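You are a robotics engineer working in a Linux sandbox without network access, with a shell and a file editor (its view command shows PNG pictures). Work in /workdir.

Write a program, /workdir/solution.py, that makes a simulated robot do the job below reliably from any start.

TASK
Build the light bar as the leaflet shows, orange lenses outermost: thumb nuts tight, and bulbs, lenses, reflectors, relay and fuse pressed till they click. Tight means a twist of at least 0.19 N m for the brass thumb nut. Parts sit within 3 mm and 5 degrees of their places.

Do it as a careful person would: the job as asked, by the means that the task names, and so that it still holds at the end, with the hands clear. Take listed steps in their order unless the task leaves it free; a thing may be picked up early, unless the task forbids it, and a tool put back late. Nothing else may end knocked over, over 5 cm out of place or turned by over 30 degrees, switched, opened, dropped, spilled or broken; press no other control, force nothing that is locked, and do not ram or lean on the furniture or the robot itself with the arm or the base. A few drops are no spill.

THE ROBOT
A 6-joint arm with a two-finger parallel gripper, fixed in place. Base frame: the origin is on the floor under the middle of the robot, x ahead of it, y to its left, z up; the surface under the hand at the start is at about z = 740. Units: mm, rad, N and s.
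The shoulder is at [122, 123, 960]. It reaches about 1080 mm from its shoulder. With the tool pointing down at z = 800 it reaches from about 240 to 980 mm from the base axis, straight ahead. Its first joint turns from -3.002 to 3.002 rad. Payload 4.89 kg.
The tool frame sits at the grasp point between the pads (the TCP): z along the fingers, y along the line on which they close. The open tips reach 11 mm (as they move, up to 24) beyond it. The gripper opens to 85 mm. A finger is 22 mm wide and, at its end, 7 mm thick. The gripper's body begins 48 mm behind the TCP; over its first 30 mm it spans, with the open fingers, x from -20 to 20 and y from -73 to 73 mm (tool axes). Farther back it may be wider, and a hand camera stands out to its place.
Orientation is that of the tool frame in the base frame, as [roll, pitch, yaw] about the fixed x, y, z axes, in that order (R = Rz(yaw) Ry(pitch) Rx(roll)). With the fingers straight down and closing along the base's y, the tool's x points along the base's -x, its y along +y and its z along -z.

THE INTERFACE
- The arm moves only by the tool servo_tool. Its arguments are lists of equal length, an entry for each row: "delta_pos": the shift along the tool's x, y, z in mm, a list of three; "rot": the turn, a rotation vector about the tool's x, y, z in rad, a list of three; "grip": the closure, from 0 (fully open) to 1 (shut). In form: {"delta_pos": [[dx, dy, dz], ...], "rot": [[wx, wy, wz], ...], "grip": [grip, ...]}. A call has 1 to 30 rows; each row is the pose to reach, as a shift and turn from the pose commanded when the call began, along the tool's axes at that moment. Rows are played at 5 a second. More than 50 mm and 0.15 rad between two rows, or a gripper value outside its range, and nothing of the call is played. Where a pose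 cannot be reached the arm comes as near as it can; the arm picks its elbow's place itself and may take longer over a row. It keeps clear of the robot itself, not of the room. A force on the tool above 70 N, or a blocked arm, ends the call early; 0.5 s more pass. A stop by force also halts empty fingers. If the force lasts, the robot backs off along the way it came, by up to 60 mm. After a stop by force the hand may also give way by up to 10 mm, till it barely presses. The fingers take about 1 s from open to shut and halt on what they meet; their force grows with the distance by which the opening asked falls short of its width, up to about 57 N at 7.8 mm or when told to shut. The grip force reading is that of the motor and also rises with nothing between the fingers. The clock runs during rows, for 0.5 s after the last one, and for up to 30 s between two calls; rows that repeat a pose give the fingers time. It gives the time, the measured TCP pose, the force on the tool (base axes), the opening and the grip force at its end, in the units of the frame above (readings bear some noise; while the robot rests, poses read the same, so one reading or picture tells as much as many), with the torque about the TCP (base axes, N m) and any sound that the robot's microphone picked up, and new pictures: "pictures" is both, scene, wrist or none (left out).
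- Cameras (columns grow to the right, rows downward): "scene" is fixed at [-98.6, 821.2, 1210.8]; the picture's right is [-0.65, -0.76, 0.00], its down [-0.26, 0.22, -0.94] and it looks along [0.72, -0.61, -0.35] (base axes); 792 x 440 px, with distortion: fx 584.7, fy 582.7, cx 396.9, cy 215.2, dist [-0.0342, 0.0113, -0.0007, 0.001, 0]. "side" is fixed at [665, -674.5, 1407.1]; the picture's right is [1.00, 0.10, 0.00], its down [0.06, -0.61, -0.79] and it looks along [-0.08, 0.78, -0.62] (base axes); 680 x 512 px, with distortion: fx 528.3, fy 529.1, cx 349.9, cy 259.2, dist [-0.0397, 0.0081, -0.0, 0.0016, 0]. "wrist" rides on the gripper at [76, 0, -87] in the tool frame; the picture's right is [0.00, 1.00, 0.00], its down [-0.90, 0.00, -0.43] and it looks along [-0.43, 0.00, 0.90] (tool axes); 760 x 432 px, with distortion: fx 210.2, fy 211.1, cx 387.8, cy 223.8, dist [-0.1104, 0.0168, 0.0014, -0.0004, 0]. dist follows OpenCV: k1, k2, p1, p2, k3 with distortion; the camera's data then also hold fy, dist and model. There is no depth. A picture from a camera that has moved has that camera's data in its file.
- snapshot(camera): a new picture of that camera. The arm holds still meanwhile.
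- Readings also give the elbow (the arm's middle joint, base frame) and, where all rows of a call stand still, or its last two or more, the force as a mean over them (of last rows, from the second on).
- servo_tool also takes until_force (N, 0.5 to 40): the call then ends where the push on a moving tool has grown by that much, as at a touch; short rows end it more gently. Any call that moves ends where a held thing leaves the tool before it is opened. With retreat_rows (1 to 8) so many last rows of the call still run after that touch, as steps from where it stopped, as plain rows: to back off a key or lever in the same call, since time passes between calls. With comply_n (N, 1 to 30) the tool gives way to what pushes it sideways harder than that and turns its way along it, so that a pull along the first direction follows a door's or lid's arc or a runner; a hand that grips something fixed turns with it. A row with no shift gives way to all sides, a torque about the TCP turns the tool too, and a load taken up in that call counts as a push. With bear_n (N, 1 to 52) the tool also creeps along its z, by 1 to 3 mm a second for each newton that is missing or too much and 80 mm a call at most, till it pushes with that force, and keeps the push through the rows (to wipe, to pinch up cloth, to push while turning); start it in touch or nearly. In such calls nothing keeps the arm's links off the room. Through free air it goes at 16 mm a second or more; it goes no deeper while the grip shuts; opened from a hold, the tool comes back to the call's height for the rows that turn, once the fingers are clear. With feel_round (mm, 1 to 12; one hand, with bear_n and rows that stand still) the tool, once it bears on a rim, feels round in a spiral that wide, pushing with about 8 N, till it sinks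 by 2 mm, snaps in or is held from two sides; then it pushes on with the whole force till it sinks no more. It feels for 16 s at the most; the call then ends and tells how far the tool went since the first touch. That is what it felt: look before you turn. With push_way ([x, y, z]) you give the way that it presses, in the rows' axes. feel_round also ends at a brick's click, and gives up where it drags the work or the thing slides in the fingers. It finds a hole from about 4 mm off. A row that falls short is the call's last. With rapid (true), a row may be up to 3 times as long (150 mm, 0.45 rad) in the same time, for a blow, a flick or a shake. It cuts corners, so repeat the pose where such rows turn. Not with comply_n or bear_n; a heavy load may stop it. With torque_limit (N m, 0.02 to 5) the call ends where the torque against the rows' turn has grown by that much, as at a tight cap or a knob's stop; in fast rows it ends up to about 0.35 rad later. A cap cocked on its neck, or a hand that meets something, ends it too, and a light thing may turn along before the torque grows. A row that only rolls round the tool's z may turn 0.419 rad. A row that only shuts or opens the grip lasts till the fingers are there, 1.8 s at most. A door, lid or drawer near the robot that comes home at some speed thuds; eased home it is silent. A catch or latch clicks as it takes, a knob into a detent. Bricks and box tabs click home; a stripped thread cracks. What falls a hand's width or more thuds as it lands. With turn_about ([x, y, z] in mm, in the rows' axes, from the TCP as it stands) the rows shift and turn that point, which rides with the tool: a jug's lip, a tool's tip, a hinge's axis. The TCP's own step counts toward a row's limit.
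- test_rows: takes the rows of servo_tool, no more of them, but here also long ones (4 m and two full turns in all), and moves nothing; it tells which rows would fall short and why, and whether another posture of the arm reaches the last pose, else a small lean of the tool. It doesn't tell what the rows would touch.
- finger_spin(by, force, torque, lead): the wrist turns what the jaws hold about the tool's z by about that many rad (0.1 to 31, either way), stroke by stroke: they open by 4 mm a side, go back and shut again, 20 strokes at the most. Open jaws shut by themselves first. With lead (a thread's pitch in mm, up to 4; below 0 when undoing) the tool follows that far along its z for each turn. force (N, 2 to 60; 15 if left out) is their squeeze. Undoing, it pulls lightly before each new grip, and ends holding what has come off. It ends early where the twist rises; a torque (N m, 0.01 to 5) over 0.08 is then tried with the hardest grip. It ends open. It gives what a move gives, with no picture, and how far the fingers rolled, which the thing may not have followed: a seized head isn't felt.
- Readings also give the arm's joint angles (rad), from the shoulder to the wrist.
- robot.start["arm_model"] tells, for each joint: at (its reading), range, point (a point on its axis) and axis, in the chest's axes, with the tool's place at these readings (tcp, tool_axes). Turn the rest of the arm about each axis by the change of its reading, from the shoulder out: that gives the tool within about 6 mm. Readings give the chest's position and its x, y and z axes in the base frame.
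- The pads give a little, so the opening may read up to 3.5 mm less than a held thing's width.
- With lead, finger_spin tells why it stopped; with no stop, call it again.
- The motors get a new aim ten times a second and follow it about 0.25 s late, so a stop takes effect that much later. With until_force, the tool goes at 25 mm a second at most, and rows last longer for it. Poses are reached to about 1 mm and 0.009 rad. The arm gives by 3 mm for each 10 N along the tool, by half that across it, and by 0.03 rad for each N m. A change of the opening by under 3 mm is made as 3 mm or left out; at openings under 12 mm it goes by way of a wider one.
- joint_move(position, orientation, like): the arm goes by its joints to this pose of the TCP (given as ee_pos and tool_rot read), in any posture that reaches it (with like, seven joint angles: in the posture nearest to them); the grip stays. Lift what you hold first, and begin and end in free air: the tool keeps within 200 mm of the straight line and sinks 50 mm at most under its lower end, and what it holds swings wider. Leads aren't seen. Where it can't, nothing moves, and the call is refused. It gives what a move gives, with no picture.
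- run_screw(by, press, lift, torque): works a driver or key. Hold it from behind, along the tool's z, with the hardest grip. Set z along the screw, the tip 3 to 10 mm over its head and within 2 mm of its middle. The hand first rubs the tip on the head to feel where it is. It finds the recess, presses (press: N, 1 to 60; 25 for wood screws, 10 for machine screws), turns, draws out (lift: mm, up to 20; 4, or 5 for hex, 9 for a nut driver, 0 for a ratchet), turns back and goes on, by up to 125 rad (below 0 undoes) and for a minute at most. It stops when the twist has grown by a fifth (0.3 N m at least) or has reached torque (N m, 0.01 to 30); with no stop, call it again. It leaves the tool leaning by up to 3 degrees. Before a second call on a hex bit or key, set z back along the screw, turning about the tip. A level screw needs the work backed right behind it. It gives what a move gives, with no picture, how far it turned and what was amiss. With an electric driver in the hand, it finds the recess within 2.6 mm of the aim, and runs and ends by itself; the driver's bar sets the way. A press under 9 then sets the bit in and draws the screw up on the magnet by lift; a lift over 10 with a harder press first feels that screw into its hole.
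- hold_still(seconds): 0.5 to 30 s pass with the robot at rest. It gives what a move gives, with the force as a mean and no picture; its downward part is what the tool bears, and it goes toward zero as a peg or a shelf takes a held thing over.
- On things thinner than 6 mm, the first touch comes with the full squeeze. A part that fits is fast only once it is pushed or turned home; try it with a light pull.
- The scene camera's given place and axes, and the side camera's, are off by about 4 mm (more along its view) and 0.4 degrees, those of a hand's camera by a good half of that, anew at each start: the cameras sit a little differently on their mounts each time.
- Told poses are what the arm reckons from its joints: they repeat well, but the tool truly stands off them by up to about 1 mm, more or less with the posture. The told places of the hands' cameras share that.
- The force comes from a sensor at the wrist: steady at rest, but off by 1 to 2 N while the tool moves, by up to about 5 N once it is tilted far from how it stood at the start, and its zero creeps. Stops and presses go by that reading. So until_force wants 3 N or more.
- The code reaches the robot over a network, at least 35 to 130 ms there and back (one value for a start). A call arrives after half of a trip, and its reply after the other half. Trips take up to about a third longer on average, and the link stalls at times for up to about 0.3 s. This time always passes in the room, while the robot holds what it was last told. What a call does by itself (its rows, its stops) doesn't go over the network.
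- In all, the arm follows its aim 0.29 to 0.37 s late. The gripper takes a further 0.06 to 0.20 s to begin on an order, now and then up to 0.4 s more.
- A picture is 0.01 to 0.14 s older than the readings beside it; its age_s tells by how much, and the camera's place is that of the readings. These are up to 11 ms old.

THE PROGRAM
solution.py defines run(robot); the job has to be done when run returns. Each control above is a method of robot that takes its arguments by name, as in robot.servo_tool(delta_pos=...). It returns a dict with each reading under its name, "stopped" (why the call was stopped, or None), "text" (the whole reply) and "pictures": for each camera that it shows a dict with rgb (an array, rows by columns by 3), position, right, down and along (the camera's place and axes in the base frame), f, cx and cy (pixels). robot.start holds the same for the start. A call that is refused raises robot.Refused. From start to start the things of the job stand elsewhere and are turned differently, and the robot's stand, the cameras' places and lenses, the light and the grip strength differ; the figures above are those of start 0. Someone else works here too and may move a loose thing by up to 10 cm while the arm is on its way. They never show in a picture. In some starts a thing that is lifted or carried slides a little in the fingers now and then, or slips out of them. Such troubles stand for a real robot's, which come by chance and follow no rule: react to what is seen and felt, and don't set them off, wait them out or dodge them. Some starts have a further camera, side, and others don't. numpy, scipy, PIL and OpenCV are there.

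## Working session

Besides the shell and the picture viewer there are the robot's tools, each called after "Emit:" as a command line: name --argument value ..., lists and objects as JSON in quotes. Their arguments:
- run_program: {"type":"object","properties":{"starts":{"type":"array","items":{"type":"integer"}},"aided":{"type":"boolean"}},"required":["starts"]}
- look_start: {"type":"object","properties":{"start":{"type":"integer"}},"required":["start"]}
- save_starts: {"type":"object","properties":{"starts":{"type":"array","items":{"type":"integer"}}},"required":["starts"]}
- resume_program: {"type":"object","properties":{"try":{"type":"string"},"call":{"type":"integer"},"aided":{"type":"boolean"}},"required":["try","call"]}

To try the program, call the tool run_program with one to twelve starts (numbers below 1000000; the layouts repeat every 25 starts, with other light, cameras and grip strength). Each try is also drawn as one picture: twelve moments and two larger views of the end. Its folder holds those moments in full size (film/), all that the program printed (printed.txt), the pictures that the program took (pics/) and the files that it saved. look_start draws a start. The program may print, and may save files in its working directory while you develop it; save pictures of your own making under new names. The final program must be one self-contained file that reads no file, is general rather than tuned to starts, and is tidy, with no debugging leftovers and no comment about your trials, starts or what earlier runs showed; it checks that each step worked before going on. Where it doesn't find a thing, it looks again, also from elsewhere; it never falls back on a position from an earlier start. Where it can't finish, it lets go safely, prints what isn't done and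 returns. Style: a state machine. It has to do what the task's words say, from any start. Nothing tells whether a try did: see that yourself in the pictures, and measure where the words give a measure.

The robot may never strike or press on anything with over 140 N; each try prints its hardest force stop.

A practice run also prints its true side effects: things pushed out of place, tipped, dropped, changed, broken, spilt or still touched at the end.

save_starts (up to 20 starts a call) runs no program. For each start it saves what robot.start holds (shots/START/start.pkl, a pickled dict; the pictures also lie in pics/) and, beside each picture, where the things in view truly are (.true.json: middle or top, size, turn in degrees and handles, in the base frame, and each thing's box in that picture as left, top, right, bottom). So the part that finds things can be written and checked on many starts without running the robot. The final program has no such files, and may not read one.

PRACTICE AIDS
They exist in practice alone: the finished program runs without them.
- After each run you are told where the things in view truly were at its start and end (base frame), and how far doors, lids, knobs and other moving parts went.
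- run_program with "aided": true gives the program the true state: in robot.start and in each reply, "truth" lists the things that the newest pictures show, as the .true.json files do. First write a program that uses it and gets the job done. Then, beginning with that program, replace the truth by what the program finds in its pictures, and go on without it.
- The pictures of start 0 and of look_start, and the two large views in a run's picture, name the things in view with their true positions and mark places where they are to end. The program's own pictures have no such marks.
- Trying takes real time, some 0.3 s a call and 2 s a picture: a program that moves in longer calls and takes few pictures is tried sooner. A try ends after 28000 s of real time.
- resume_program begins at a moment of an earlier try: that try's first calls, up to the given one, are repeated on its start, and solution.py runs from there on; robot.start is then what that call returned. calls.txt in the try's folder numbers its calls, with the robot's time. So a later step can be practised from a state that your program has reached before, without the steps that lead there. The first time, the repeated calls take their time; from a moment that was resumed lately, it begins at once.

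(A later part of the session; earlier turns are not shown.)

Emit:
run_program --starts '[189,177,186,194,196]' --aided true

```text
start 189: the program ran to its end; ended at 978 s after 232 calls; force stops 0; side effects: none; picture: runs/052_start189/film.png
truly, at the start (base frame, mm): white light bar middle [788.0, 222.0, 760.0], turned -87.0 degrees; black gasket middle [875.0, 565.0, 759.0], turned -90.0 degrees; grey lamp back middle [790.0, 565.0, 757.0], turned -90.0 degrees; black gasket middle [875.0, -135.0, 759.0], turned -90.0 degrees; grey lamp back middle [790.0, -135.0, 757.0], turned -90.0 degrees; brass thumb nut middle [600.0, 688.0, 752.0], turned 179.0 degrees; led bulb middle [618.0, 618.0, 756.0], turned -170.0 degrees; brass thumb nut middle [645.0, 559.0, 758.0], turned 43.0 degrees; led bulb middle [789.0, 679.0, 747.0], turned 97.0 degrees; orange lens middle [709.0, 638.0, 763.0], turned -90.0 degrees; red lens middle [709.0, 565.0, 763.0], turned -90.0 degrees; round reflector middle [709.0, 492.0, 754.0], turned -90.0 degrees; blue relay middle [641.0, 434.0, 754.0], turned -116.0 degrees; brass thumb nut middle [650.0, -82.0, 758.0], turned -163.0 degrees; led bulb middle [569.0, -130.0, 747.0], turned -161.0 degrees; brass thumb nut middle [591.0, 1.0, 749.0], turned 90.0 degrees
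truly, at the end (base frame, mm): white light bar middle [789.0, 222.0, 760.0], turned -87.0 degrees; black gasket middle [808.0, 363.0, 756.0], turned 93.0 degrees; grey lamp back middle [882.0, 362.0, 748.0], turned -84.0 degrees; black gasket middle [821.0, 84.0, 756.0], turned -87.0 degrees; grey lamp back middle [790.0, -135.0, 757.0], turned -90.0 degrees; brass thumb nut middle [600.0, 688.0, 752.0], turned 179.0 degrees; led bulb middle [618.0, 618.0, 756.0], turned -170.0 degrees; brass thumb nut middle [645.0, 559.0, 758.0], turned 43.0 degrees; led bulb middle [789.0, 679.0, 747.0], turned 97.0 degrees; orange lens middle [709.0, 638.0, 763.0], turned -90.0 degrees; red lens middle [709.0, 565.0, 763.0], turned -90.0 degrees; round reflector middle [709.0, 492.0, 754.0], turned -90.0 degrees; blue relay middle [641.0, 434.0, 754.0], turned -116.0 degrees; brass thumb nut middle [650.0, -82.0, 758.0], turned -162.0 degrees; led bulb middle [569.0, -130.0, 747.0], turned -161.0 degrees; brass thumb nut middle [591.0, 1.0, 749.0], turned 90.0 degrees
45 left gasket: the part has slipped out
102 right gasket: the part has slipped out
151 left lamp back: the part has slipped out
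164 left lamp back: the fingers met something on their way down
170 left lamp back: the fingers met something on their way down
176 left lamp back: the fingers met something on their way down
182 left lamp back: the fingers met something on their way down
188 left lamp back: the fingers met something on their way down
194 left lamp back: the fingers met something on their way down
200 left lamp back: the fingers met something on their way down
206 left lamp back: the fingers met something on their way down
212 left lamp back: the fingers met something on their way down
218 left lamp back: the fingers met something on their way down
224 left lamp back: the fingers met something on their way down
230 left lamp back: the fingers met something on their way down
232 Not done: left lamp back, right lamp back
done 2/4 calls 232 real 1875

start 177: the program ran to its end; ended at 954 s after 347 calls; force stops 0; side effects: none; picture: runs/052_start177/film.png
truly, at the start (base frame, mm): white light bar middle [664.0, 277.0, 760.0], turned -88.0 degrees; black gasket middle [775.0, 615.0, 759.0], turned -90.0 degrees; grey lamp back middle [690.0, 615.0, 756.0], turned -90.0 degrees; black gasket middle [775.0, -85.0, 759.0], turned -90.0 degrees; grey lamp back middle [690.0, -85.0, 757.0], turned -90.0 degrees; brass thumb nut middle [519.0, 698.0, 758.0], turned 162.0 degrees; led bulb middle [525.0, 651.0, 756.0], turned 118.0 degrees; brass thumb nut middle [535.0, 609.0, 758.0], turned 1.0 degrees; led bulb middle [557.0, 708.0, 756.0], turned 108.0 degrees; orange lens middle [609.0, 688.0, 763.0], turned -90.0 degrees; red lens middle [609.0, 615.0, 763.0], turned -90.0 degrees; round reflector middle [609.0, 542.0, 754.0], turned -90.0 degrees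; blue relay middle [456.0, 513.0, 754.0], turned -165.0 degrees; brass thumb nut middle [471.0, -165.0, 750.0], turned 179.0 degrees; led bulb middle [556.0, -152.0, 756.0], turned -6.0 degrees; brass thumb nut middle [447.0, -86.0, 749.0], turned 25.0 degrees
truly, at the end (base frame, mm): white light bar middle [663.0, 277.0, 760.0], turned -88.0 degrees; black gasket middle [684.0, 418.0, 756.0], turned 92.0 degrees; grey lamp back middle [671.0, 418.0, 786.0], turned -88.0 degrees; black gasket middle [695.0, 138.0, 756.0], turned -88.0 degrees; grey lamp back middle [690.0, -85.0, 757.0], turned -90.0 degrees; brass thumb nut middle [519.0, 698.0, 758.0], turned 162.0 degrees; led bulb middle [525.0, 651.0, 756.0], turned 118.0 degrees; brass thumb nut middle [535.0, 609.0, 758.0], turned 1.0 degrees; led bulb middle [557.0, 708.0, 756.0], turned 108.0 degrees; orange lens middle [609.0, 688.0, 763.0], turned -90.0 degrees; red lens middle [609.0, 615.0, 763.0], turned -90.0 degrees; round reflector middle [609.0, 542.0, 754.0], turned -90.0 degrees; blue relay middle [456.0, 513.0, 754.0], turned -165.0 degrees; brass thumb nut middle [471.0, -165.0, 750.0], turned 179.0 degrees; led bulb middle [556.0, -152.0, 756.0], turned -6.0 degrees; brass thumb nut middle [447.0, -86.0, 749.0], turned 25.0 degrees
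46 left gasket: the part has slipped out
101 right gasket: the part has slipped out
150 left lamp back: the part has slipped out
347 Not done: left lamp back, right lamp back
done 2/4 calls 347 real 2004

start 186: the program ran to its end; ended at 950 s after 229 calls; force stops 0; side effects: none; picture: runs/052_start186/film.png
truly, at the start (base frame, mm): white light bar middle [755.0, 270.0, 760.0], turned -96.0 degrees; black gasket middle [825.0, 615.0, 759.0], turned -90.0 degrees; grey lamp back middle [740.0, 615.0, 756.0], turned -90.0 degrees; black gasket middle [823.0, -82.0, 759.0], turned -89.0 degrees; grey lamp back middle [738.0, -83.0, 756.0], turned -89.0 degrees; brass thumb nut middle [566.0, 686.0, 758.0], turned -151.0 degrees; led bulb middle [510.0, 716.0, 747.0], turned -158.0 degrees; brass thumb nut middle [593.0, 627.0, 758.0], turned -90.0 degrees; led bulb middle [551.0, 596.0, 763.0], turned -90.0 degrees; orange lens middle [659.0, 688.0, 763.0], turned -90.0 degrees; red lens middle [659.0, 615.0, 763.0], turned -90.0 degrees; round reflector middle [659.0, 542.0, 754.0], turned -90.0 degrees; blue relay middle [536.0, 542.0, 763.0], turned -173.0 degrees; brass thumb nut middle [540.0, -80.0, 758.0], turned -45.0 degrees; led bulb middle [539.0, -11.0, 756.0], turned 14.0 degrees; brass thumb nut middle [535.0, -173.0, 758.0], turned 163.0 degrees
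truly, at the end (base frame, mm): white light bar middle [755.0, 270.0, 760.0], turned -96.0 degrees; black gasket middle [796.0, 406.0, 756.0], turned 83.0 degrees; grey lamp back middle [869.0, 399.0, 748.0], turned -96.0 degrees; black gasket middle [766.0, 128.0, 756.0], turned -96.0 degrees; grey lamp back middle [738.0, -83.0, 756.0], turned -89.0 degrees; brass thumb nut middle [566.0, 686.0, 758.0], turned -151.0 degrees; led bulb middle [510.0, 716.0, 747.0], turned -158.0 degrees; brass thumb nut middle [593.0, 627.0, 758.0], turned -90.0 degrees; led bulb middle [551.0, 596.0, 763.0], turned -90.0 degrees; orange lens middle [659.0, 688.0, 763.0], turned -90.0 degrees; red lens middle [659.0, 615.0, 763.0], turned -90.0 degrees; round reflector middle [659.0, 542.0, 754.0], turned -90.0 degrees; blue relay middle [536.0, 542.0, 763.0], turned -174.0 degrees; brass thumb nut middle [540.0, -80.0, 758.0], turned -45.0 degrees; led bulb middle [541.0, -12.0, 756.0], turned -38.0 degrees; brass thumb nut middle [535.0, -173.0, 758.0], turned 163.0 degrees
45 left gasket: the part has slipped out
99 right gasket: the part has slipped out
148 left lamp back: the part has slipped out
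161 left lamp back: the fingers met something on their way down
167 left lamp back: the fingers met something on their way down
173 left lamp back: the fingers met something on their way down
179 left lamp back: the fingers met something on their way down
185 left lamp back: the fingers met something on their way down
191 left lamp back: the fingers met something on their way down
197 left lamp back: the fingers met something on their way down
203 left lamp back: the fingers met something on their way down
209 left lamp back: the fingers met something on their way down
215 left lamp back: the fingers met something on their way down
221 left lamp back: the fingers met something on their way down
227 left lamp back: the fingers met something on their way down
229 Not done: left lamp back, right lamp back
done 2/4 calls 229 real 1855

start 194: the program ran to its end; ended at 711 s after 228 calls; force stops 0; side effects: none; picture: runs/052_start194/film.png
truly, at the start (base frame, mm): white light bar middle [650.0, 205.0, 760.0], turned -90.0 degrees; black gasket middle [776.0, 559.0, 759.0], turned -91.0 degrees; grey lamp back middle [691.0, 560.0, 756.0], turned -91.0 degrees; black gasket middle [775.0, -135.0, 759.0], turned -90.0 degrees; grey lamp back middle [690.0, -135.0, 757.0], turned -90.0 degrees; brass thumb nut middle [548.0, 661.0, 758.0], turned 176.0 degrees; led bulb middle [487.0, 525.0, 756.0], turned 19.0 degrees; brass thumb nut middle [555.0, 549.0, 758.0], turned 55.0 degrees; led bulb middle [473.0, 644.0, 750.0], turned 152.0 degrees; orange lens middle [601.0, 648.0, 763.0], turned -79.0 degrees; red lens middle [610.0, 561.0, 763.0], turned -91.0 degrees; round reflector middle [582.0, 487.0, 754.0], turned 151.0 degrees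; blue relay middle [482.0, 476.0, 763.0], turned -167.0 degrees; brass thumb nut middle [544.0, -110.0, 758.0], turned -139.0 degrees; led bulb middle [463.0, -72.0, 747.0], turned 179.0 degrees; brass thumb nut middle [553.0, -258.0, 749.0], turned -54.0 degrees
truly, at the end (base frame, mm): white light bar middle [650.0, 205.0, 760.0], turned -90.0 degrees; black gasket middle [676.0, 345.0, 756.0], turned 90.0 degrees; grey lamp back middle [675.0, 345.0, 766.0], turned 90.0 degrees; black gasket middle [677.0, 65.0, 756.0], turned -90.0 degrees; grey lamp back middle [677.0, 65.0, 766.0], turned -90.0 degrees; brass thumb nut middle [548.0, 661.0, 758.0], turned 176.0 degrees; led bulb middle [487.0, 525.0, 756.0], turned 19.0 degrees; brass thumb nut middle [555.0, 549.0, 758.0], turned 55.0 degrees; led bulb middle [473.0, 644.0, 750.0], turned 152.0 degrees; orange lens middle [601.0, 648.0, 763.0], turned -79.0 degrees; red lens middle [610.0, 561.0, 763.0], turned -91.0 degrees; round reflector middle [582.0, 487.0, 754.0], turned 151.0 degrees; blue relay middle [482.0, 476.0, 763.0], turned -167.0 degrees; brass thumb nut middle [544.0, -110.0, 758.0], turned -139.0 degrees; led bulb middle [463.0, -72.0, 747.0], turned 179.0 degrees; brass thumb nut middle [553.0, -258.0, 749.0], turned -54.0 degrees
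46 left gasket: the part has slipped out
102 right gasket: the part has slipped out
151 left lamp back: the part has slipped out
206 right lamp back: the part has slipped out
228 The light bar is built.
done 4/4 calls 228 real 1038

start 196: the program ran to its end; ended at 876 s after 331 calls; force stops 0; side effects: none; picture: runs/052_start196/film.png
truly, at the start (base frame, mm): white light bar middle [685.0, 273.0, 760.0], turned -94.0 degrees; black gasket middle [782.0, 622.0, 759.0], turned -89.0 degrees; grey lamp back middle [697.0, 621.0, 757.0], turned -89.0 degrees; black gasket middle [775.0, -85.0, 759.0], turned -90.0 degrees; grey lamp back middle [690.0, -85.0, 757.0], turned -90.0 degrees; brass thumb nut middle [444.0, 700.0, 749.0], turned 34.0 degrees; brass thumb nut middle [555.0, 597.0, 758.0], turned -90.0 degrees; led bulb middle [526.0, 648.0, 756.0], turned 131.0 degrees; orange lens middle [609.0, 725.0, 763.0], turned 31.0 degrees; red lens middle [616.0, 620.0, 763.0], turned -89.0 degrees; round reflector middle [617.0, 547.0, 754.0], turned -89.0 degrees; blue relay middle [492.0, 546.0, 763.0], turned -179.0 degrees; brass thumb nut middle [600.0, -176.0, 758.0], turned -13.0 degrees; led bulb middle [547.0, 33.0, 747.0], turned 53.0 degrees; brass thumb nut middle [465.0, -136.0, 752.0], turned -89.0 degrees; led bulb middle [495.0, -203.0, 747.0], turned -97.0 degrees
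truly, at the end (base frame, mm): white light bar middle [685.0, 273.0, 760.0], turned -94.0 degrees; black gasket middle [719.0, 411.0, 756.0], turned 86.0 degrees; grey lamp back middle [732.0, 410.0, 786.0], turned -94.0 degrees; black gasket middle [702.0, 132.0, 756.0], turned 87.0 degrees; grey lamp back middle [690.0, -85.0, 757.0], turned -90.0 degrees; brass thumb nut middle [444.0, 700.0, 749.0], turned 34.0 degrees; brass thumb nut middle [555.0, 597.0, 758.0], turned -90.0 degrees; led bulb middle [526.0, 650.0, 756.0], turned 117.0 degrees; orange lens middle [609.0, 725.0, 763.0], turned 31.0 degrees; red lens middle [616.0, 620.0, 763.0], turned -89.0 degrees; round reflector middle [617.0, 547.0, 754.0], turned -89.0 degrees; blue relay middle [492.0, 546.0, 763.0], turned -179.0 degrees; brass thumb nut middle [600.0, -176.0, 758.0], turned -13.0 degrees; led bulb middle [547.0, 33.0, 747.0], turned 53.0 degrees; brass thumb nut middle [465.0, -136.0, 752.0], turned -89.0 degrees; led bulb middle [495.0, -203.0, 747.0], turned -97.0 degrees
46 left gasket: the part has slipped out
101 right gasket: the part has slipped out
133 left lamp back: the part has slipped out
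331 Not done: left lamp back, right lamp back
done 2/4 calls 331 real 2024
```

```bash
cd /workdir && ls && cp v/sol_046.py solution.py && wc -l src/*.py sol.py v/sol_046.py && ls runs 2>/dev/null | tail -20
```

```text
a1.py
a10.py
a11.py
a2.py
a3.py
a4.py
a5.py
a6.py
a7.py
a8.py
a9.py
ba.pkl
build.sh
close1.pkl
close2.pkl
collect.py
cols.pkl
dev.py
dev0.py
e1.py
e2.py
e3.py
e4.py
e5.py
e6.py
e7.py
ed.py
exp_head.py
extra.py
harness.py
lg.sh
lib0.py
lint.py
mk.py
mont.py
mounts.pkl
mounts_ba.pkl
p1.py
pics
replay.py
runs
shots
sm.py
sol.py
solution.py
src
start0
t1.py
t10.py
t11.py
t12.py
t13.py
t2.py
t20.py
t21.py
t22.py
t23.py
t24.py
t25.py
t26.py
t27.py
t28.py
t29.py
t3.py
t30.py
t31.py
t32.py
t33.py
t34.py
t35.py
t36.py
t37.py
t38.py
t4.py
t40.py
t41.py
t42.py
t43.py
t44.py
t45.py
t46.py
t5.py
t6.py
t7.py
t8.py
t9.py
v
x_slip.py
   106 src/00_head.py
    58 src/10_kin.py
   113 src/20_view.py
   154 src/30_solids.py
    56 src/35_models.py
   160 src/40_fit.py
   122 src/45_sweep.py
   244 src/50_find.py
   105 src/55_job.py
   192 src/60_scene.py
   299 src/65_plan.py
   124 src/70_arm.py
   564 src/80_build.py
  2297 sol.py
  2263 v/sol_046.py
  6857 total
048_start177
048_start189
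049_start177
050_start177
050_start189
050_start195
051_start177
051_start186
051_start187
051_start189
051_start190
051_start191
051_start193
051_start197
052_start177
052_start186
052_start189
052_start194
052_start196
900_fake
```

```bash
cd /workdir && cat src/00_head.py src/35_models.py src/55_job.py src/60_scene.py
```

```text
"""Builds the light bar of the leaflet.

Things are found by fitting simple solid models to the pictures of the hand camera. A planner picks grips that
reach a part and its place without touching anything else, and turns parts over where no single grip does.
A state machine takes the parts in the leaflet's order and checks each step by sight, touch and sound.
Units are mm, rad and N; a pose is a 4 x 4 matrix in the base frame.
"""
import itertools
import re
from dataclasses import dataclass
from enum import Enum, auto
from functools import cached_property

import cv2
import numpy as np
from scipy import ndimage
from scipy.spatial import cKDTree
from scipy.spatial.transform import Rotation

TABLE_Z = 740.0
X, Y, Z = np.eye(3)
DEG = np.pi / 180
NOTHING = np.zeros((0, 3))


# ---------------------------------------------------------------- geometry

def dot(a, b):
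    return np.einsum("...i,...i->...", a, b)


def unit(v):
    return v / np.maximum(norm(v), 1e-12)[..., None]


def norm(v):
    return np.sqrt(dot(v, v))


def frame(rotation=None, origin=(0, 0, 0)):
    pose = np.eye(4)
    if rotation is not None:
        pose[:3, :3] = rotation
    pose[:3, 3] = origin
    return pose


def shift(*offset):
    return frame(None, np.ravel(offset))


def turn(axis, angle=1.0):
    return frame(cv2.Rodrigues(np.asarray(axis, float) * angle)[0])


def rotvec(pose):
    return Rotation.from_matrix(pose[:3, :3]).as_rotvec()


def inverse(pose):
    return frame(pose[:3, :3].T, -pose[:3, :3].T @ pose[:3, 3])


def apply(pose, points):
    return np.asarray(points) @ pose[:3, :3].T + pose[:3, 3]


def nudged(pose, step):
    """The pose shifted by step[:3] and turned about its own origin by step[3:], both in base axes."""
    return frame(turn(step[3:])[:3, :3] @ pose[:3, :3], pose[:3, 3] + step[:3])


def step_between(pose, other):
    """The step that nudges one pose to the other."""
    return np.append(other[:3, 3] - pose[:3, 3], rotvec(other @ inverse(pose)))


def about(point, pose):
    """The same motion, but turning about the given point."""
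    return shift(point) @ pose @ shift(-point)


def swing(start, end):
    """The shortest turn that takes one direction to another."""
    axis = np.cross(start, end)
    if norm(axis) < 1e-6:
        axis = np.cross(start, X if abs(start[0]) < 0.9 else Y)
    return turn(unit(axis), angle_between(start, end))


def heading(v):
    return np.arctan2(v[1], v[0])


def angle_between(a, b):
    return np.arccos(np.clip(unit(a) @ unit(b), -1, 1))


def upright(tool):
    """The tool's pose with the fingers swung straight down."""
    return about(tool[:3, 3], swing(tool[:3, 2], -Z)) @ tool


DOWN = turn(Y, np.pi)


# ---------------------------------------------------------------- the kit

BAR_TOP, BOARD_TOP, RELAY_TOP = 14.0, 8.5, 37.0
LAMPS = [(-140, 26), (140, 26)]
HOLES, BAYS = (-62, 62), (-26, 26)
STUDS = [(x + dx, y) for x, y in LAMPS for dx in HOLES]
PEGS = [(-140, -36), (140, -36)]
RELAY_SOCKET, FUSE_SOCKET = (0, 30), (0, -30)

BAR = Model([Solid([(3, 2.6), (11, 2.8), (13, 2), (BAR_TOP, 0.1)], "white", (217, 62), boxy=True, soft=(0, 1, 3)),
             box((34, 34), (BAR_TOP, 26.5), "black", RELAY_SOCKET, 3),
             box((36, 16), (BAR_TOP, 27.5), "black", FUSE_SOCKET, 3),
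             *[drum(5, (BAR_TOP, 40), "steel", at) for at in STUDS],
             *[drum(8, (BAR_TOP, 19), "black", at) for at in PEGS],
             *[drum(8, [BAR_TOP], "brass", (x + dx, y)) for x, y in LAMPS for dx in BAYS]], 3)


def board(holder, height):
    return Model([box((199.6, 323.6), (0, BOARD_TOP), "wood"),
                  box(holder, (BOARD_TOP, height), "grey", (68, -106.5), 2),
                  *[box((8, 50), (BOARD_TOP, 16.5), "any", (x, 134)) for x in (-45, 45)],
                  *[box((19.6, 19.6), (BOARD_TOP, 16.6), "grey", (x, -140.5), 2) for x in (-43, 19)],
                  *[drum(11.8, [16.6], "any", (x, -140.5)) for x in (-43, 19)]], 3)


BOARDS = [board((31.8, 31.8), 20.6), board((33.7, 15.7), 21.6)]
LEAFLET = Model([box((420, 297), (-1, 0), "white", (0, 148.5))], 6)
LEAFLET_STANCE = turn(X, 60 * DEG)
GASKET = Model([box((148, 56), (0, 4), "black", corner=7),
                *[drum(7.4, [4], "any", (x, 0)) for x in HOLES],
                *[drum(12.5, [4], "any", (x, 0)) for x in BAYS]], 2.5)
BACK = Model([box((148, 56), (0, 9.8), "grey", corner=7),
              *[box((1.4, 41.5), (9.8, 14.6), "grey", (x + dx, 0)) for x in BAYS for dx in (-18.1, 18.1)],
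              *[box((34.8, 1.4), (9.8, 14.6), "grey", (x, y)) for x in BAYS for y in (-20, 20)],
              *[box((34.8, 38.6), [9.8], "steel", (x, 0)) for x in BAYS],
              *[drum(18, (9.8, 13.2), "steel", (x, 0)) for x in BAYS],
              *[drum(11, [13.2], "any", (x, 0)) for x in BAYS],
              *[drum(7, [9.8], "any", (x, 0)) for x in HOLES]], 2.5)
NUT = Model([drum(16, (0, 4), "brass"),
             Solid([(4, 8), (6, 11.8), (17.6, 11.8), (18, 3.3)], ["brass"] * 4 + ["any"]),
             drum(8.2, [0], "any", facing=-1)], 1.5)
BULB = Model([Solid([(0, 4), (1, 4.8), (10, 4.8)], "steel", soft=(0,)),
              Solid([(10, 6.3), (13, 6.9), (17, 6.9), (23.2, 6.9), (26.6, 6.9), (27.6, 6.3)],
                    ["steel", "steel", "white", "yellow", "white", "white", "white"], soft=(1, 4)),
              drum(8, [27.6], "yellow")], 1.3, 0.27)
RED_LENS, ORANGE_LENS = (
    Model([Solid([(0, 2.7), (26, 2.7), (27.7, 1.7), (28.6, 0.3)], paint, (19.2, 21.3), soft=(1, 3)),
           Solid([(0, 0.3)], paint, (19.2, 21.2), boxy=True, facing=-1)], 2, 0.45) for paint in ("red", "orange"))
REFLECTOR = Model([Solid([(0, 21.9), (7.8, 21.9), (9.7, 19.8)], ["black", "black", "any", "red"])], 2)
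RELAY = Model([Solid([(11.2, 1.3), (36, 1.3), (RELAY_TOP, 0.3)], "blue", (12.6, 12.6), soft=(1,)),
               *[box((6.2, 0.8), (0, 11.2), "steel", (x, y)) for x in (-7, 7) for y in (-7, 7)]], 1.5)
FUSE = Model([box((28.8, 8.4), (12.6, 33), "yellow"),
              *[box((8, 0.8), (0, 12.6), "steel", (x, 0)) for x in (-8.4, 8.4)]], 1.5)
PLATES, ROUND = (GASKET, BACK), (NUT, BULB, REFLECTOR)


# ---------------------------------------------------------------- the job

@dataclass(eq=False)
class Kind:
    name: str
    model: Model
    body: tuple  # the heights between which the fingers may take it
    entry: float  # how far above its seat it first meets what guides it
    rests: tuple  # which of its directions point up where it is put down to be gripped anew, best first
    clicks: bool = True
    drop: float = 0.0  # how far above its seat it may be let go
    slides: bool = False  # whether it gives the fingers too little hold to be pressed home in their grip
    sinks: bool = False  # whether it has blades, which sink into their contacts as the push grows

    @property
    def caught(self):
        """Below this height above its seat, it has surely found its way in."""
        return 0.8 * self.entry - 0.4

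    @property
    def shallow(self):
        """Whether its guide is so low that a small slide in the fingers could hide that it has gone in."""
        return self.entry < 7

    def is_started(self, pose, seat):
        """Whether it stands in what guides it, so that it only has to be pushed or turned home."""
        offset = pose[:3, 3] - seat[:3, 3]
        in_line = self.model in ROUND or abs(pose[:3, 0] @ seat[:3, 0]) > np.cos(4 * DEG)
        return in_line and norm(offset[:2]) < 2.5 and offset[2] < self.caught and pose[2, 2] > np.cos(10 * DEG)

    @cached_property
    def grips(self):
        """Ways to take it: the tool's axes and the pads' middle in its frame, its width, and the gripped face."""
        found = []
        for axis in range(self.model in ROUND, 3 if self.model.radius < 30 or self.model in PLATES else 2):
            heights = self.model.corners[:, 2]
            bottom, top = (0, 0.1) if axis == 2 else self.body
            body = self.model.corners[(heights >= bottom) & (heights <= top)]
            low, high = body.min(0), body.max(0)
            if axis == 2:
                high[2] = heights.max()
            elif self.model in ROUND:
                low[0] = high[0] = 0
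            elif self.model in PLATES:
                low[0], high[0] = low[0] + 9, high[0] - 9
            size, middle = high - low, (high + low) / 2
            if size[axis] > 60:
                continue
            face = np.array(list(itertools.product(*[
                np.linspace(-side / 2, side / 2, int(side) + 1) if k != axis else [0] for k, side in enumerate(size)])))
            stations = (0, -20, 20, -42, 42, -56, 56) if self.model in PLATES and axis < 2 else (0,)
            for station, angle, flip in itertools.product(stations, np.arange(0, 360, 7.5) * DEG, (0, np.pi)):
                pose = shift(middle + station * X) @ swing(Y, np.eye(3)[axis]) @ turn(Y, angle) @ turn(Z, flip)
                found.append((pose, size[axis], ((face - station * X) @ pose[:3, :3])[:, ::2]))
        return found


NUT_HOLD = 7.5  # how far above the underside of a nut the finger tips stay, to clear the rims of the lamp back
KINDS = {kind.model: kind for kind in [
    Kind("gasket", GASKET, (0, 4), 26, (Z,), clicks=False, drop=6.0),
    Kind("lamp back", BACK, (0, 9.8), 22, (Z,), clicks=False),
    Kind("thumb nut", NUT, (6, 17.6), 12, (Z, X), clicks=False),
    Kind("bulb", BULB, (13, 26.6), 10, (X,)),
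    Kind("red lens", RED_LENS, (0, 26), 4, (Z, X, Y)),
    Kind("orange lens", ORANGE_LENS, (0, 26), 4, (Z, X, Y)),
    Kind("reflector", REFLECTOR, (0, 7.8), 5, (Z, X), slides=True),
    Kind("relay", RELAY, (11.2, RELAY_TOP), 11.2, (X, Y), sinks=True),
    Kind("fuse", FUSE, (12.6, 33), 12.6, (Y,), sinks=True)]}


@dataclass(eq=False)
class Job:
    """One part's place: `spot` in the frame of the bar, or of the part that fills the `host` job."""
    kind: Kind
    where: str
    spot: tuple
    host: "Job" = None
    part: Thing = None
    attempts: int = 0
    pushes: int = 0

    @property
    def done(self):
        return self.part is not None

    def __str__(self):
        return f"{self.where} {self.kind.name}".strip()


def leaflet_jobs():
    sides = list(zip(("left", "right"), LAMPS))
    backs = [Job(KINDS[BACK], side, (x, y, BAR_TOP + 4)) for side, (x, y) in sides]
    ends = [(back, f"{back.where} {end}", sign * np.sign(back.spot[0]))
            for back in backs for end, sign in (("outer", 1), ("inner", -1))]
    return [*[Job(KINDS[GASKET], side, (x, y, BAR_TOP)) for side, (x, y) in sides],
            *backs,
            *[Job(KINDS[NUT], end, tuple(np.add(back.spot, (way * HOLES[1], 0, 10)))) for back, end, way in ends],
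            *[Job(KINDS[BULB], end, (way * BAYS[1], 0, 3.2), back) for back, end, way in ends],
            *[Job(KINDS[RED_LENS], back.where, (way * BAYS[1], 0, 10.8), back) for back, _, way in ends[1::2]],
            *[Job(KINDS[ORANGE_LENS], back.where, (way * BAYS[1], 0, 10.8), back) for back, _, way in ends[::2]],
            *[Job(KINDS[REFLECTOR], side, (*peg, BAR_TOP)) for (side, _), peg in zip(sides, PEGS)],
            Job(KINDS[RELAY], "", (*RELAY_SOCKET, 15.3)),
            Job(KINDS[FUSE], "", (*FUSE_SOCKET, 15))]


# ---------------------------------------------------------------- what is known of the bench

class Relief:
    """A map of how high some points reach."""

    EXTENT = 1500

    def __init__(self, points, cell):
        self.points, self.cell = points, cell
        heights = np.zeros([2 * self.EXTENT // cell + 1] * 2, np.float32)
        np.maximum.at(heights, self.cells(points), points[:, 2])
        self.heights = ndimage.maximum_filter(heights, 5)

    def cells(self, points):
        return tuple((np.clip(points[:, :2] + self.EXTENT, 0, 2 * self.EXTENT) / self.cell).astype(int).T)

    def under(self, points):
        """The greatest height within two cells of each point."""
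        return self.heights[self.cells(points)]


class Bench:
    def __init__(self):
        self.bar, self.leaflet, self.boards, self.cloth = None, None, [], Relief(NOTHING, 15)
        self.loose, self.fitted = [], []
        self.felt = []  # where the finger tips have met something unseen since they last took a part

    @property
    def level(self):
        return self.bar.pose[2, 3] if self.bar else TABLE_Z

    def things(self, without=None):
        known = [self.bar, *self.boards, *self.fitted, *self.loose]
        return [thing for thing in known if thing and thing is not without]

    def neighbours(self, thing):
        return [other for other in self.things(thing)
                if norm(other.middle - thing.middle) < other.model.radius + thing.model.radius + 40]

    def seat(self, job):
        return (job.host.part if job.host else self.bar).pose @ shift(job.spot)

    def move_bar(self, pose):
        for thing in self.fitted:
            thing.pose = pose @ inverse(self.bar.pose) @ thing.pose
        self.bar.pose = pose

    def floor(self, points):
        """The height of the table, a board or the bar's plate under each point."""
        heights = np.full(len(points), self.level)
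        for thing, top in [(board, BOARD_TOP) for board in self.boards] + [(self.bar, BAR_TOP)]:
            heights[thing.spans(points, 2)] = self.level + top
        return heights

    def obstacles(self, without=None):
        """Points on all that stands above the floor, grown sideways by as much as its place is uncertain."""
        clouds = [self.cloth.points, self.leaflet.cloud if self.leaflet else NOTHING, *self.felt]
        for thing in self.things(without):
            model, margin = thing.model, 1.2 if thing in self.loose else 0.5
            skin = apply(thing.pose, model.skin) + model.normals @ thing.pose[:3, :3].T * [margin, margin, 0]
            clouds += [skin[skin[:, 2] > self.floor(skin) + 1], apply(thing.pose, model.points)]
        return np.vstack(clouds)

    def board_corners(self, scale=1.0):
        return np.vstack([apply(board.pose, scale * board.model.corners) for board in self.boards])

    def within(self, points, margin):
        """Which points lie between or on the boards, or no farther out than the margin."""
        outline = cv2.convexHull(np.float32(self.board_corners()[:, :2]))
        return np.array([cv2.pointPolygonTest(outline, point[:2].tolist(), True) > -margin for point in points])

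    def may_hold_part(self, point):
        beside, _, before = apply(inverse(self.leaflet.pose), point)
        return self.within([point], 260)[0] and (before > 4 or abs(beside) > LEAFLET.corners[:, 0].max() + 4)

    def support(self, point):
        """The height of the floor under a point, or of the plates that are fitted there."""
        plates = [thing for thing in self.fitted if thing.model in PLATES and thing.spans(point)]
        return self.floor(point[None])[0] + sum(thickness(plate.model) for plate in plates)

    def buries(self, thing):
        return all(thing.middle[2] < self.support(thing.middle + 6 * way) for way in (X, Y, -X, -Y))

    def cover(self, thing):
        """What lies over a thing, if anything does."""
        return next((other for other in self.things(thing)
                     if other.spans(thing.middle) and other.pose[2, 3] > thing.pose[2, 3]), None)

    def settle(self, thing):
        """Levels a thing that seems to lie all but flat on the floor, the more readily if it has nothing to lean on."""
        up = max([*np.eye(3), *-np.eye(3)], key=lambda axis: thing.pose[2, :3] @ axis)
        if thing.model in ROUND and up[2] == 0:
            up = unit(thing.pose[2, :3] * [1, 1, 0])
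        level = about(thing.middle, swing(thing.pose[:3, :3] @ up, Z)) @ thing.pose
        cloud = apply(level, thing.model.cloud)
        gap = cloud[:, 2].min() - self.floor(thing.middle[None])[0]
        alone = cKDTree(self.obstacles(thing)).query(cloud)[0].min() > 2
        slack = 3.0 if alone else 2.0 if thing.model in PLATES else 1.2
        if np.abs(cloud - thing.cloud).max() < slack and abs(gap) < slack:
            thing.pose = shift(-min(0.7 * gap, gap) * Z) @ level

    def drop(self, thing):
        """Takes it that a thing has fallen straight down."""
        thing.pose = shift(Z * (self.support(thing.middle) - thing.cloud[:, 2].min())) @ thing.pose

    def shows_in_place(self, thing, views):
        """Whether the views show the thing where it is taken to be."""
        seen = Thing(thing.model, thing.pose)
        seen.likeness = likeness(seen, views, self.neighbours(thing), leeway(1, 1, 0.3, 0.01, 0.01, 0.02))
        near = norm(seen.middle - thing.middle) < 2.8 and alike(thing.model, seen.pose, thing.pose, 5 * DEG)
        return near and seen.likeness > 0.3

    def review(self, views, centre, radius):
        """Brings the loose things round a point up to date from new views."""
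        for thing in sorted(self.loose, key=lambda thing: -norm(thing.middle - centre)):
            near, distance = nearest(views, thing.middle), norm(thing.middle - centre)
            if distance < radius + thing.model.radius and len(near) > 1:
                others = self.neighbours(thing)
                seen = recognise(thing, near, others)
                if seen and not self.buries(seen):
                    thing.model, thing.pose, thing.likeness = seen.model, seen.pose, seen.likeness
                    self.settle(thing)
                elif distance < 1 or sum(visible(thing.middle[None], view, others) for view in near) > 1:
                    self.loose.remove(thing)
        for thing in discover(views, self.things(),
                              lambda point: norm(point - centre) < radius + 80 and self.may_hold_part(point)):
            if self.may_hold_part(thing.middle) and not self.buries(thing):
                self.settle(thing)
                self.loose.append(thing)

    def add_plate(self, plate, guesses, views):
        """Adds the plate where it fits best near any of the guessed poses, and tells whether it was found."""
        merits = {}
        for pose in guesses:
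            near = nearest([view for view in views if faces(pose, view)], pose[:3, 3], 5)
            seen = confirm_plate(plate.model, pose, near, ())
            if seen and len(near) > 1 and self.may_hold_part(seen.middle) and all(
                    norm(seen.middle - other.middle) > 20 for other in self.things() if other.model is plate.model):
                merits[seen] = merit(seen, near, (), (2,))
        if merits:
            best = max(merits, key=merits.get)
            plate.pose, plate.likeness = best.pose, best.likeness
            self.settle(plate)
            self.loose.append(plate)
        return bool(merits)

    def seek_plate(self, plate, views):
        """Looks for a plate all round the place where it is thought to be, and tells whether it was found."""
        near = nearest(views, plate.middle, 6)
        if plate in self.loose:
            self.loose.remove(plate)
        guesses = rummage(plate.model, plate.pose, near, self.things()) if len(near) > 1 else ()
        return self.add_plate(plate, [plate.pose, *guesses], views)

    def find_plates(self, model, count, views):
        """Looks for gaskets or lamp backs till that many are known: lying flat at any likely height, or else tilted."""
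        zone, hints = self.board_corners(1.7), []

        def missing():
            return sum(thing.model is model for thing in self.loose) < count

        for height in (16.5, BOARD_TOP, 0) if model is GASKET else (BOARD_TOP, 0, 16.5):
            while missing():
                known = [thing for thing in self.things() if thing.model in PLATES]
                bottom = self.level + height
                guesses = sweep(model, shift(Z * bottom), bottom + thickness(model), views, zone, known, 3, 3)
                if not self.add_plate(Thing(model, None), guesses, views):
                    hints += guesses
                    break
        for hint in hints:
            if missing():
                self.seek_plate(Thing(model, hint), views)

    def refit_boards(self, views):
        """Finds which board is which, and which way round it lies."""
        for k, board in enumerate(self.boards):
            board.pose[2, 3], near = self.level, nearest(views, board.middle, 6)
            choices = [Thing(model, board.pose @ turn(Z, yaw)) for model in BOARDS for yaw in (0, np.pi)]
            self.boards[k] = max(choices, key=lambda choice: likeness(choice, near, self.loose, SLIDING, (7, 5, 3, 2)))

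    def find_cloth(self, views):
        """Takes for cloth the space that looks green from every side and has more such under it on the table."""
        grid = self.bar.pose[:3, 3] + np.moveaxis(np.mgrid[-750:750:9, -900:900:9, 6:142:9], 0, -1)
        green, shown = np.zeros((2, *grid.shape[:3]))
        for view in views:
            inside = view.shows(grid)
            shown += inside
            green += inside & (view.lookup(grid, cv2.dilate(view.paints & BITS["green"], np.ones((7, 7)))) > 0)
        solid = (green > 1) & (green > 0.85 * shown)
        self.cloth = Relief(grid[solid & solid[..., :4].any(-1, keepdims=True)], self.cloth.cell)
```

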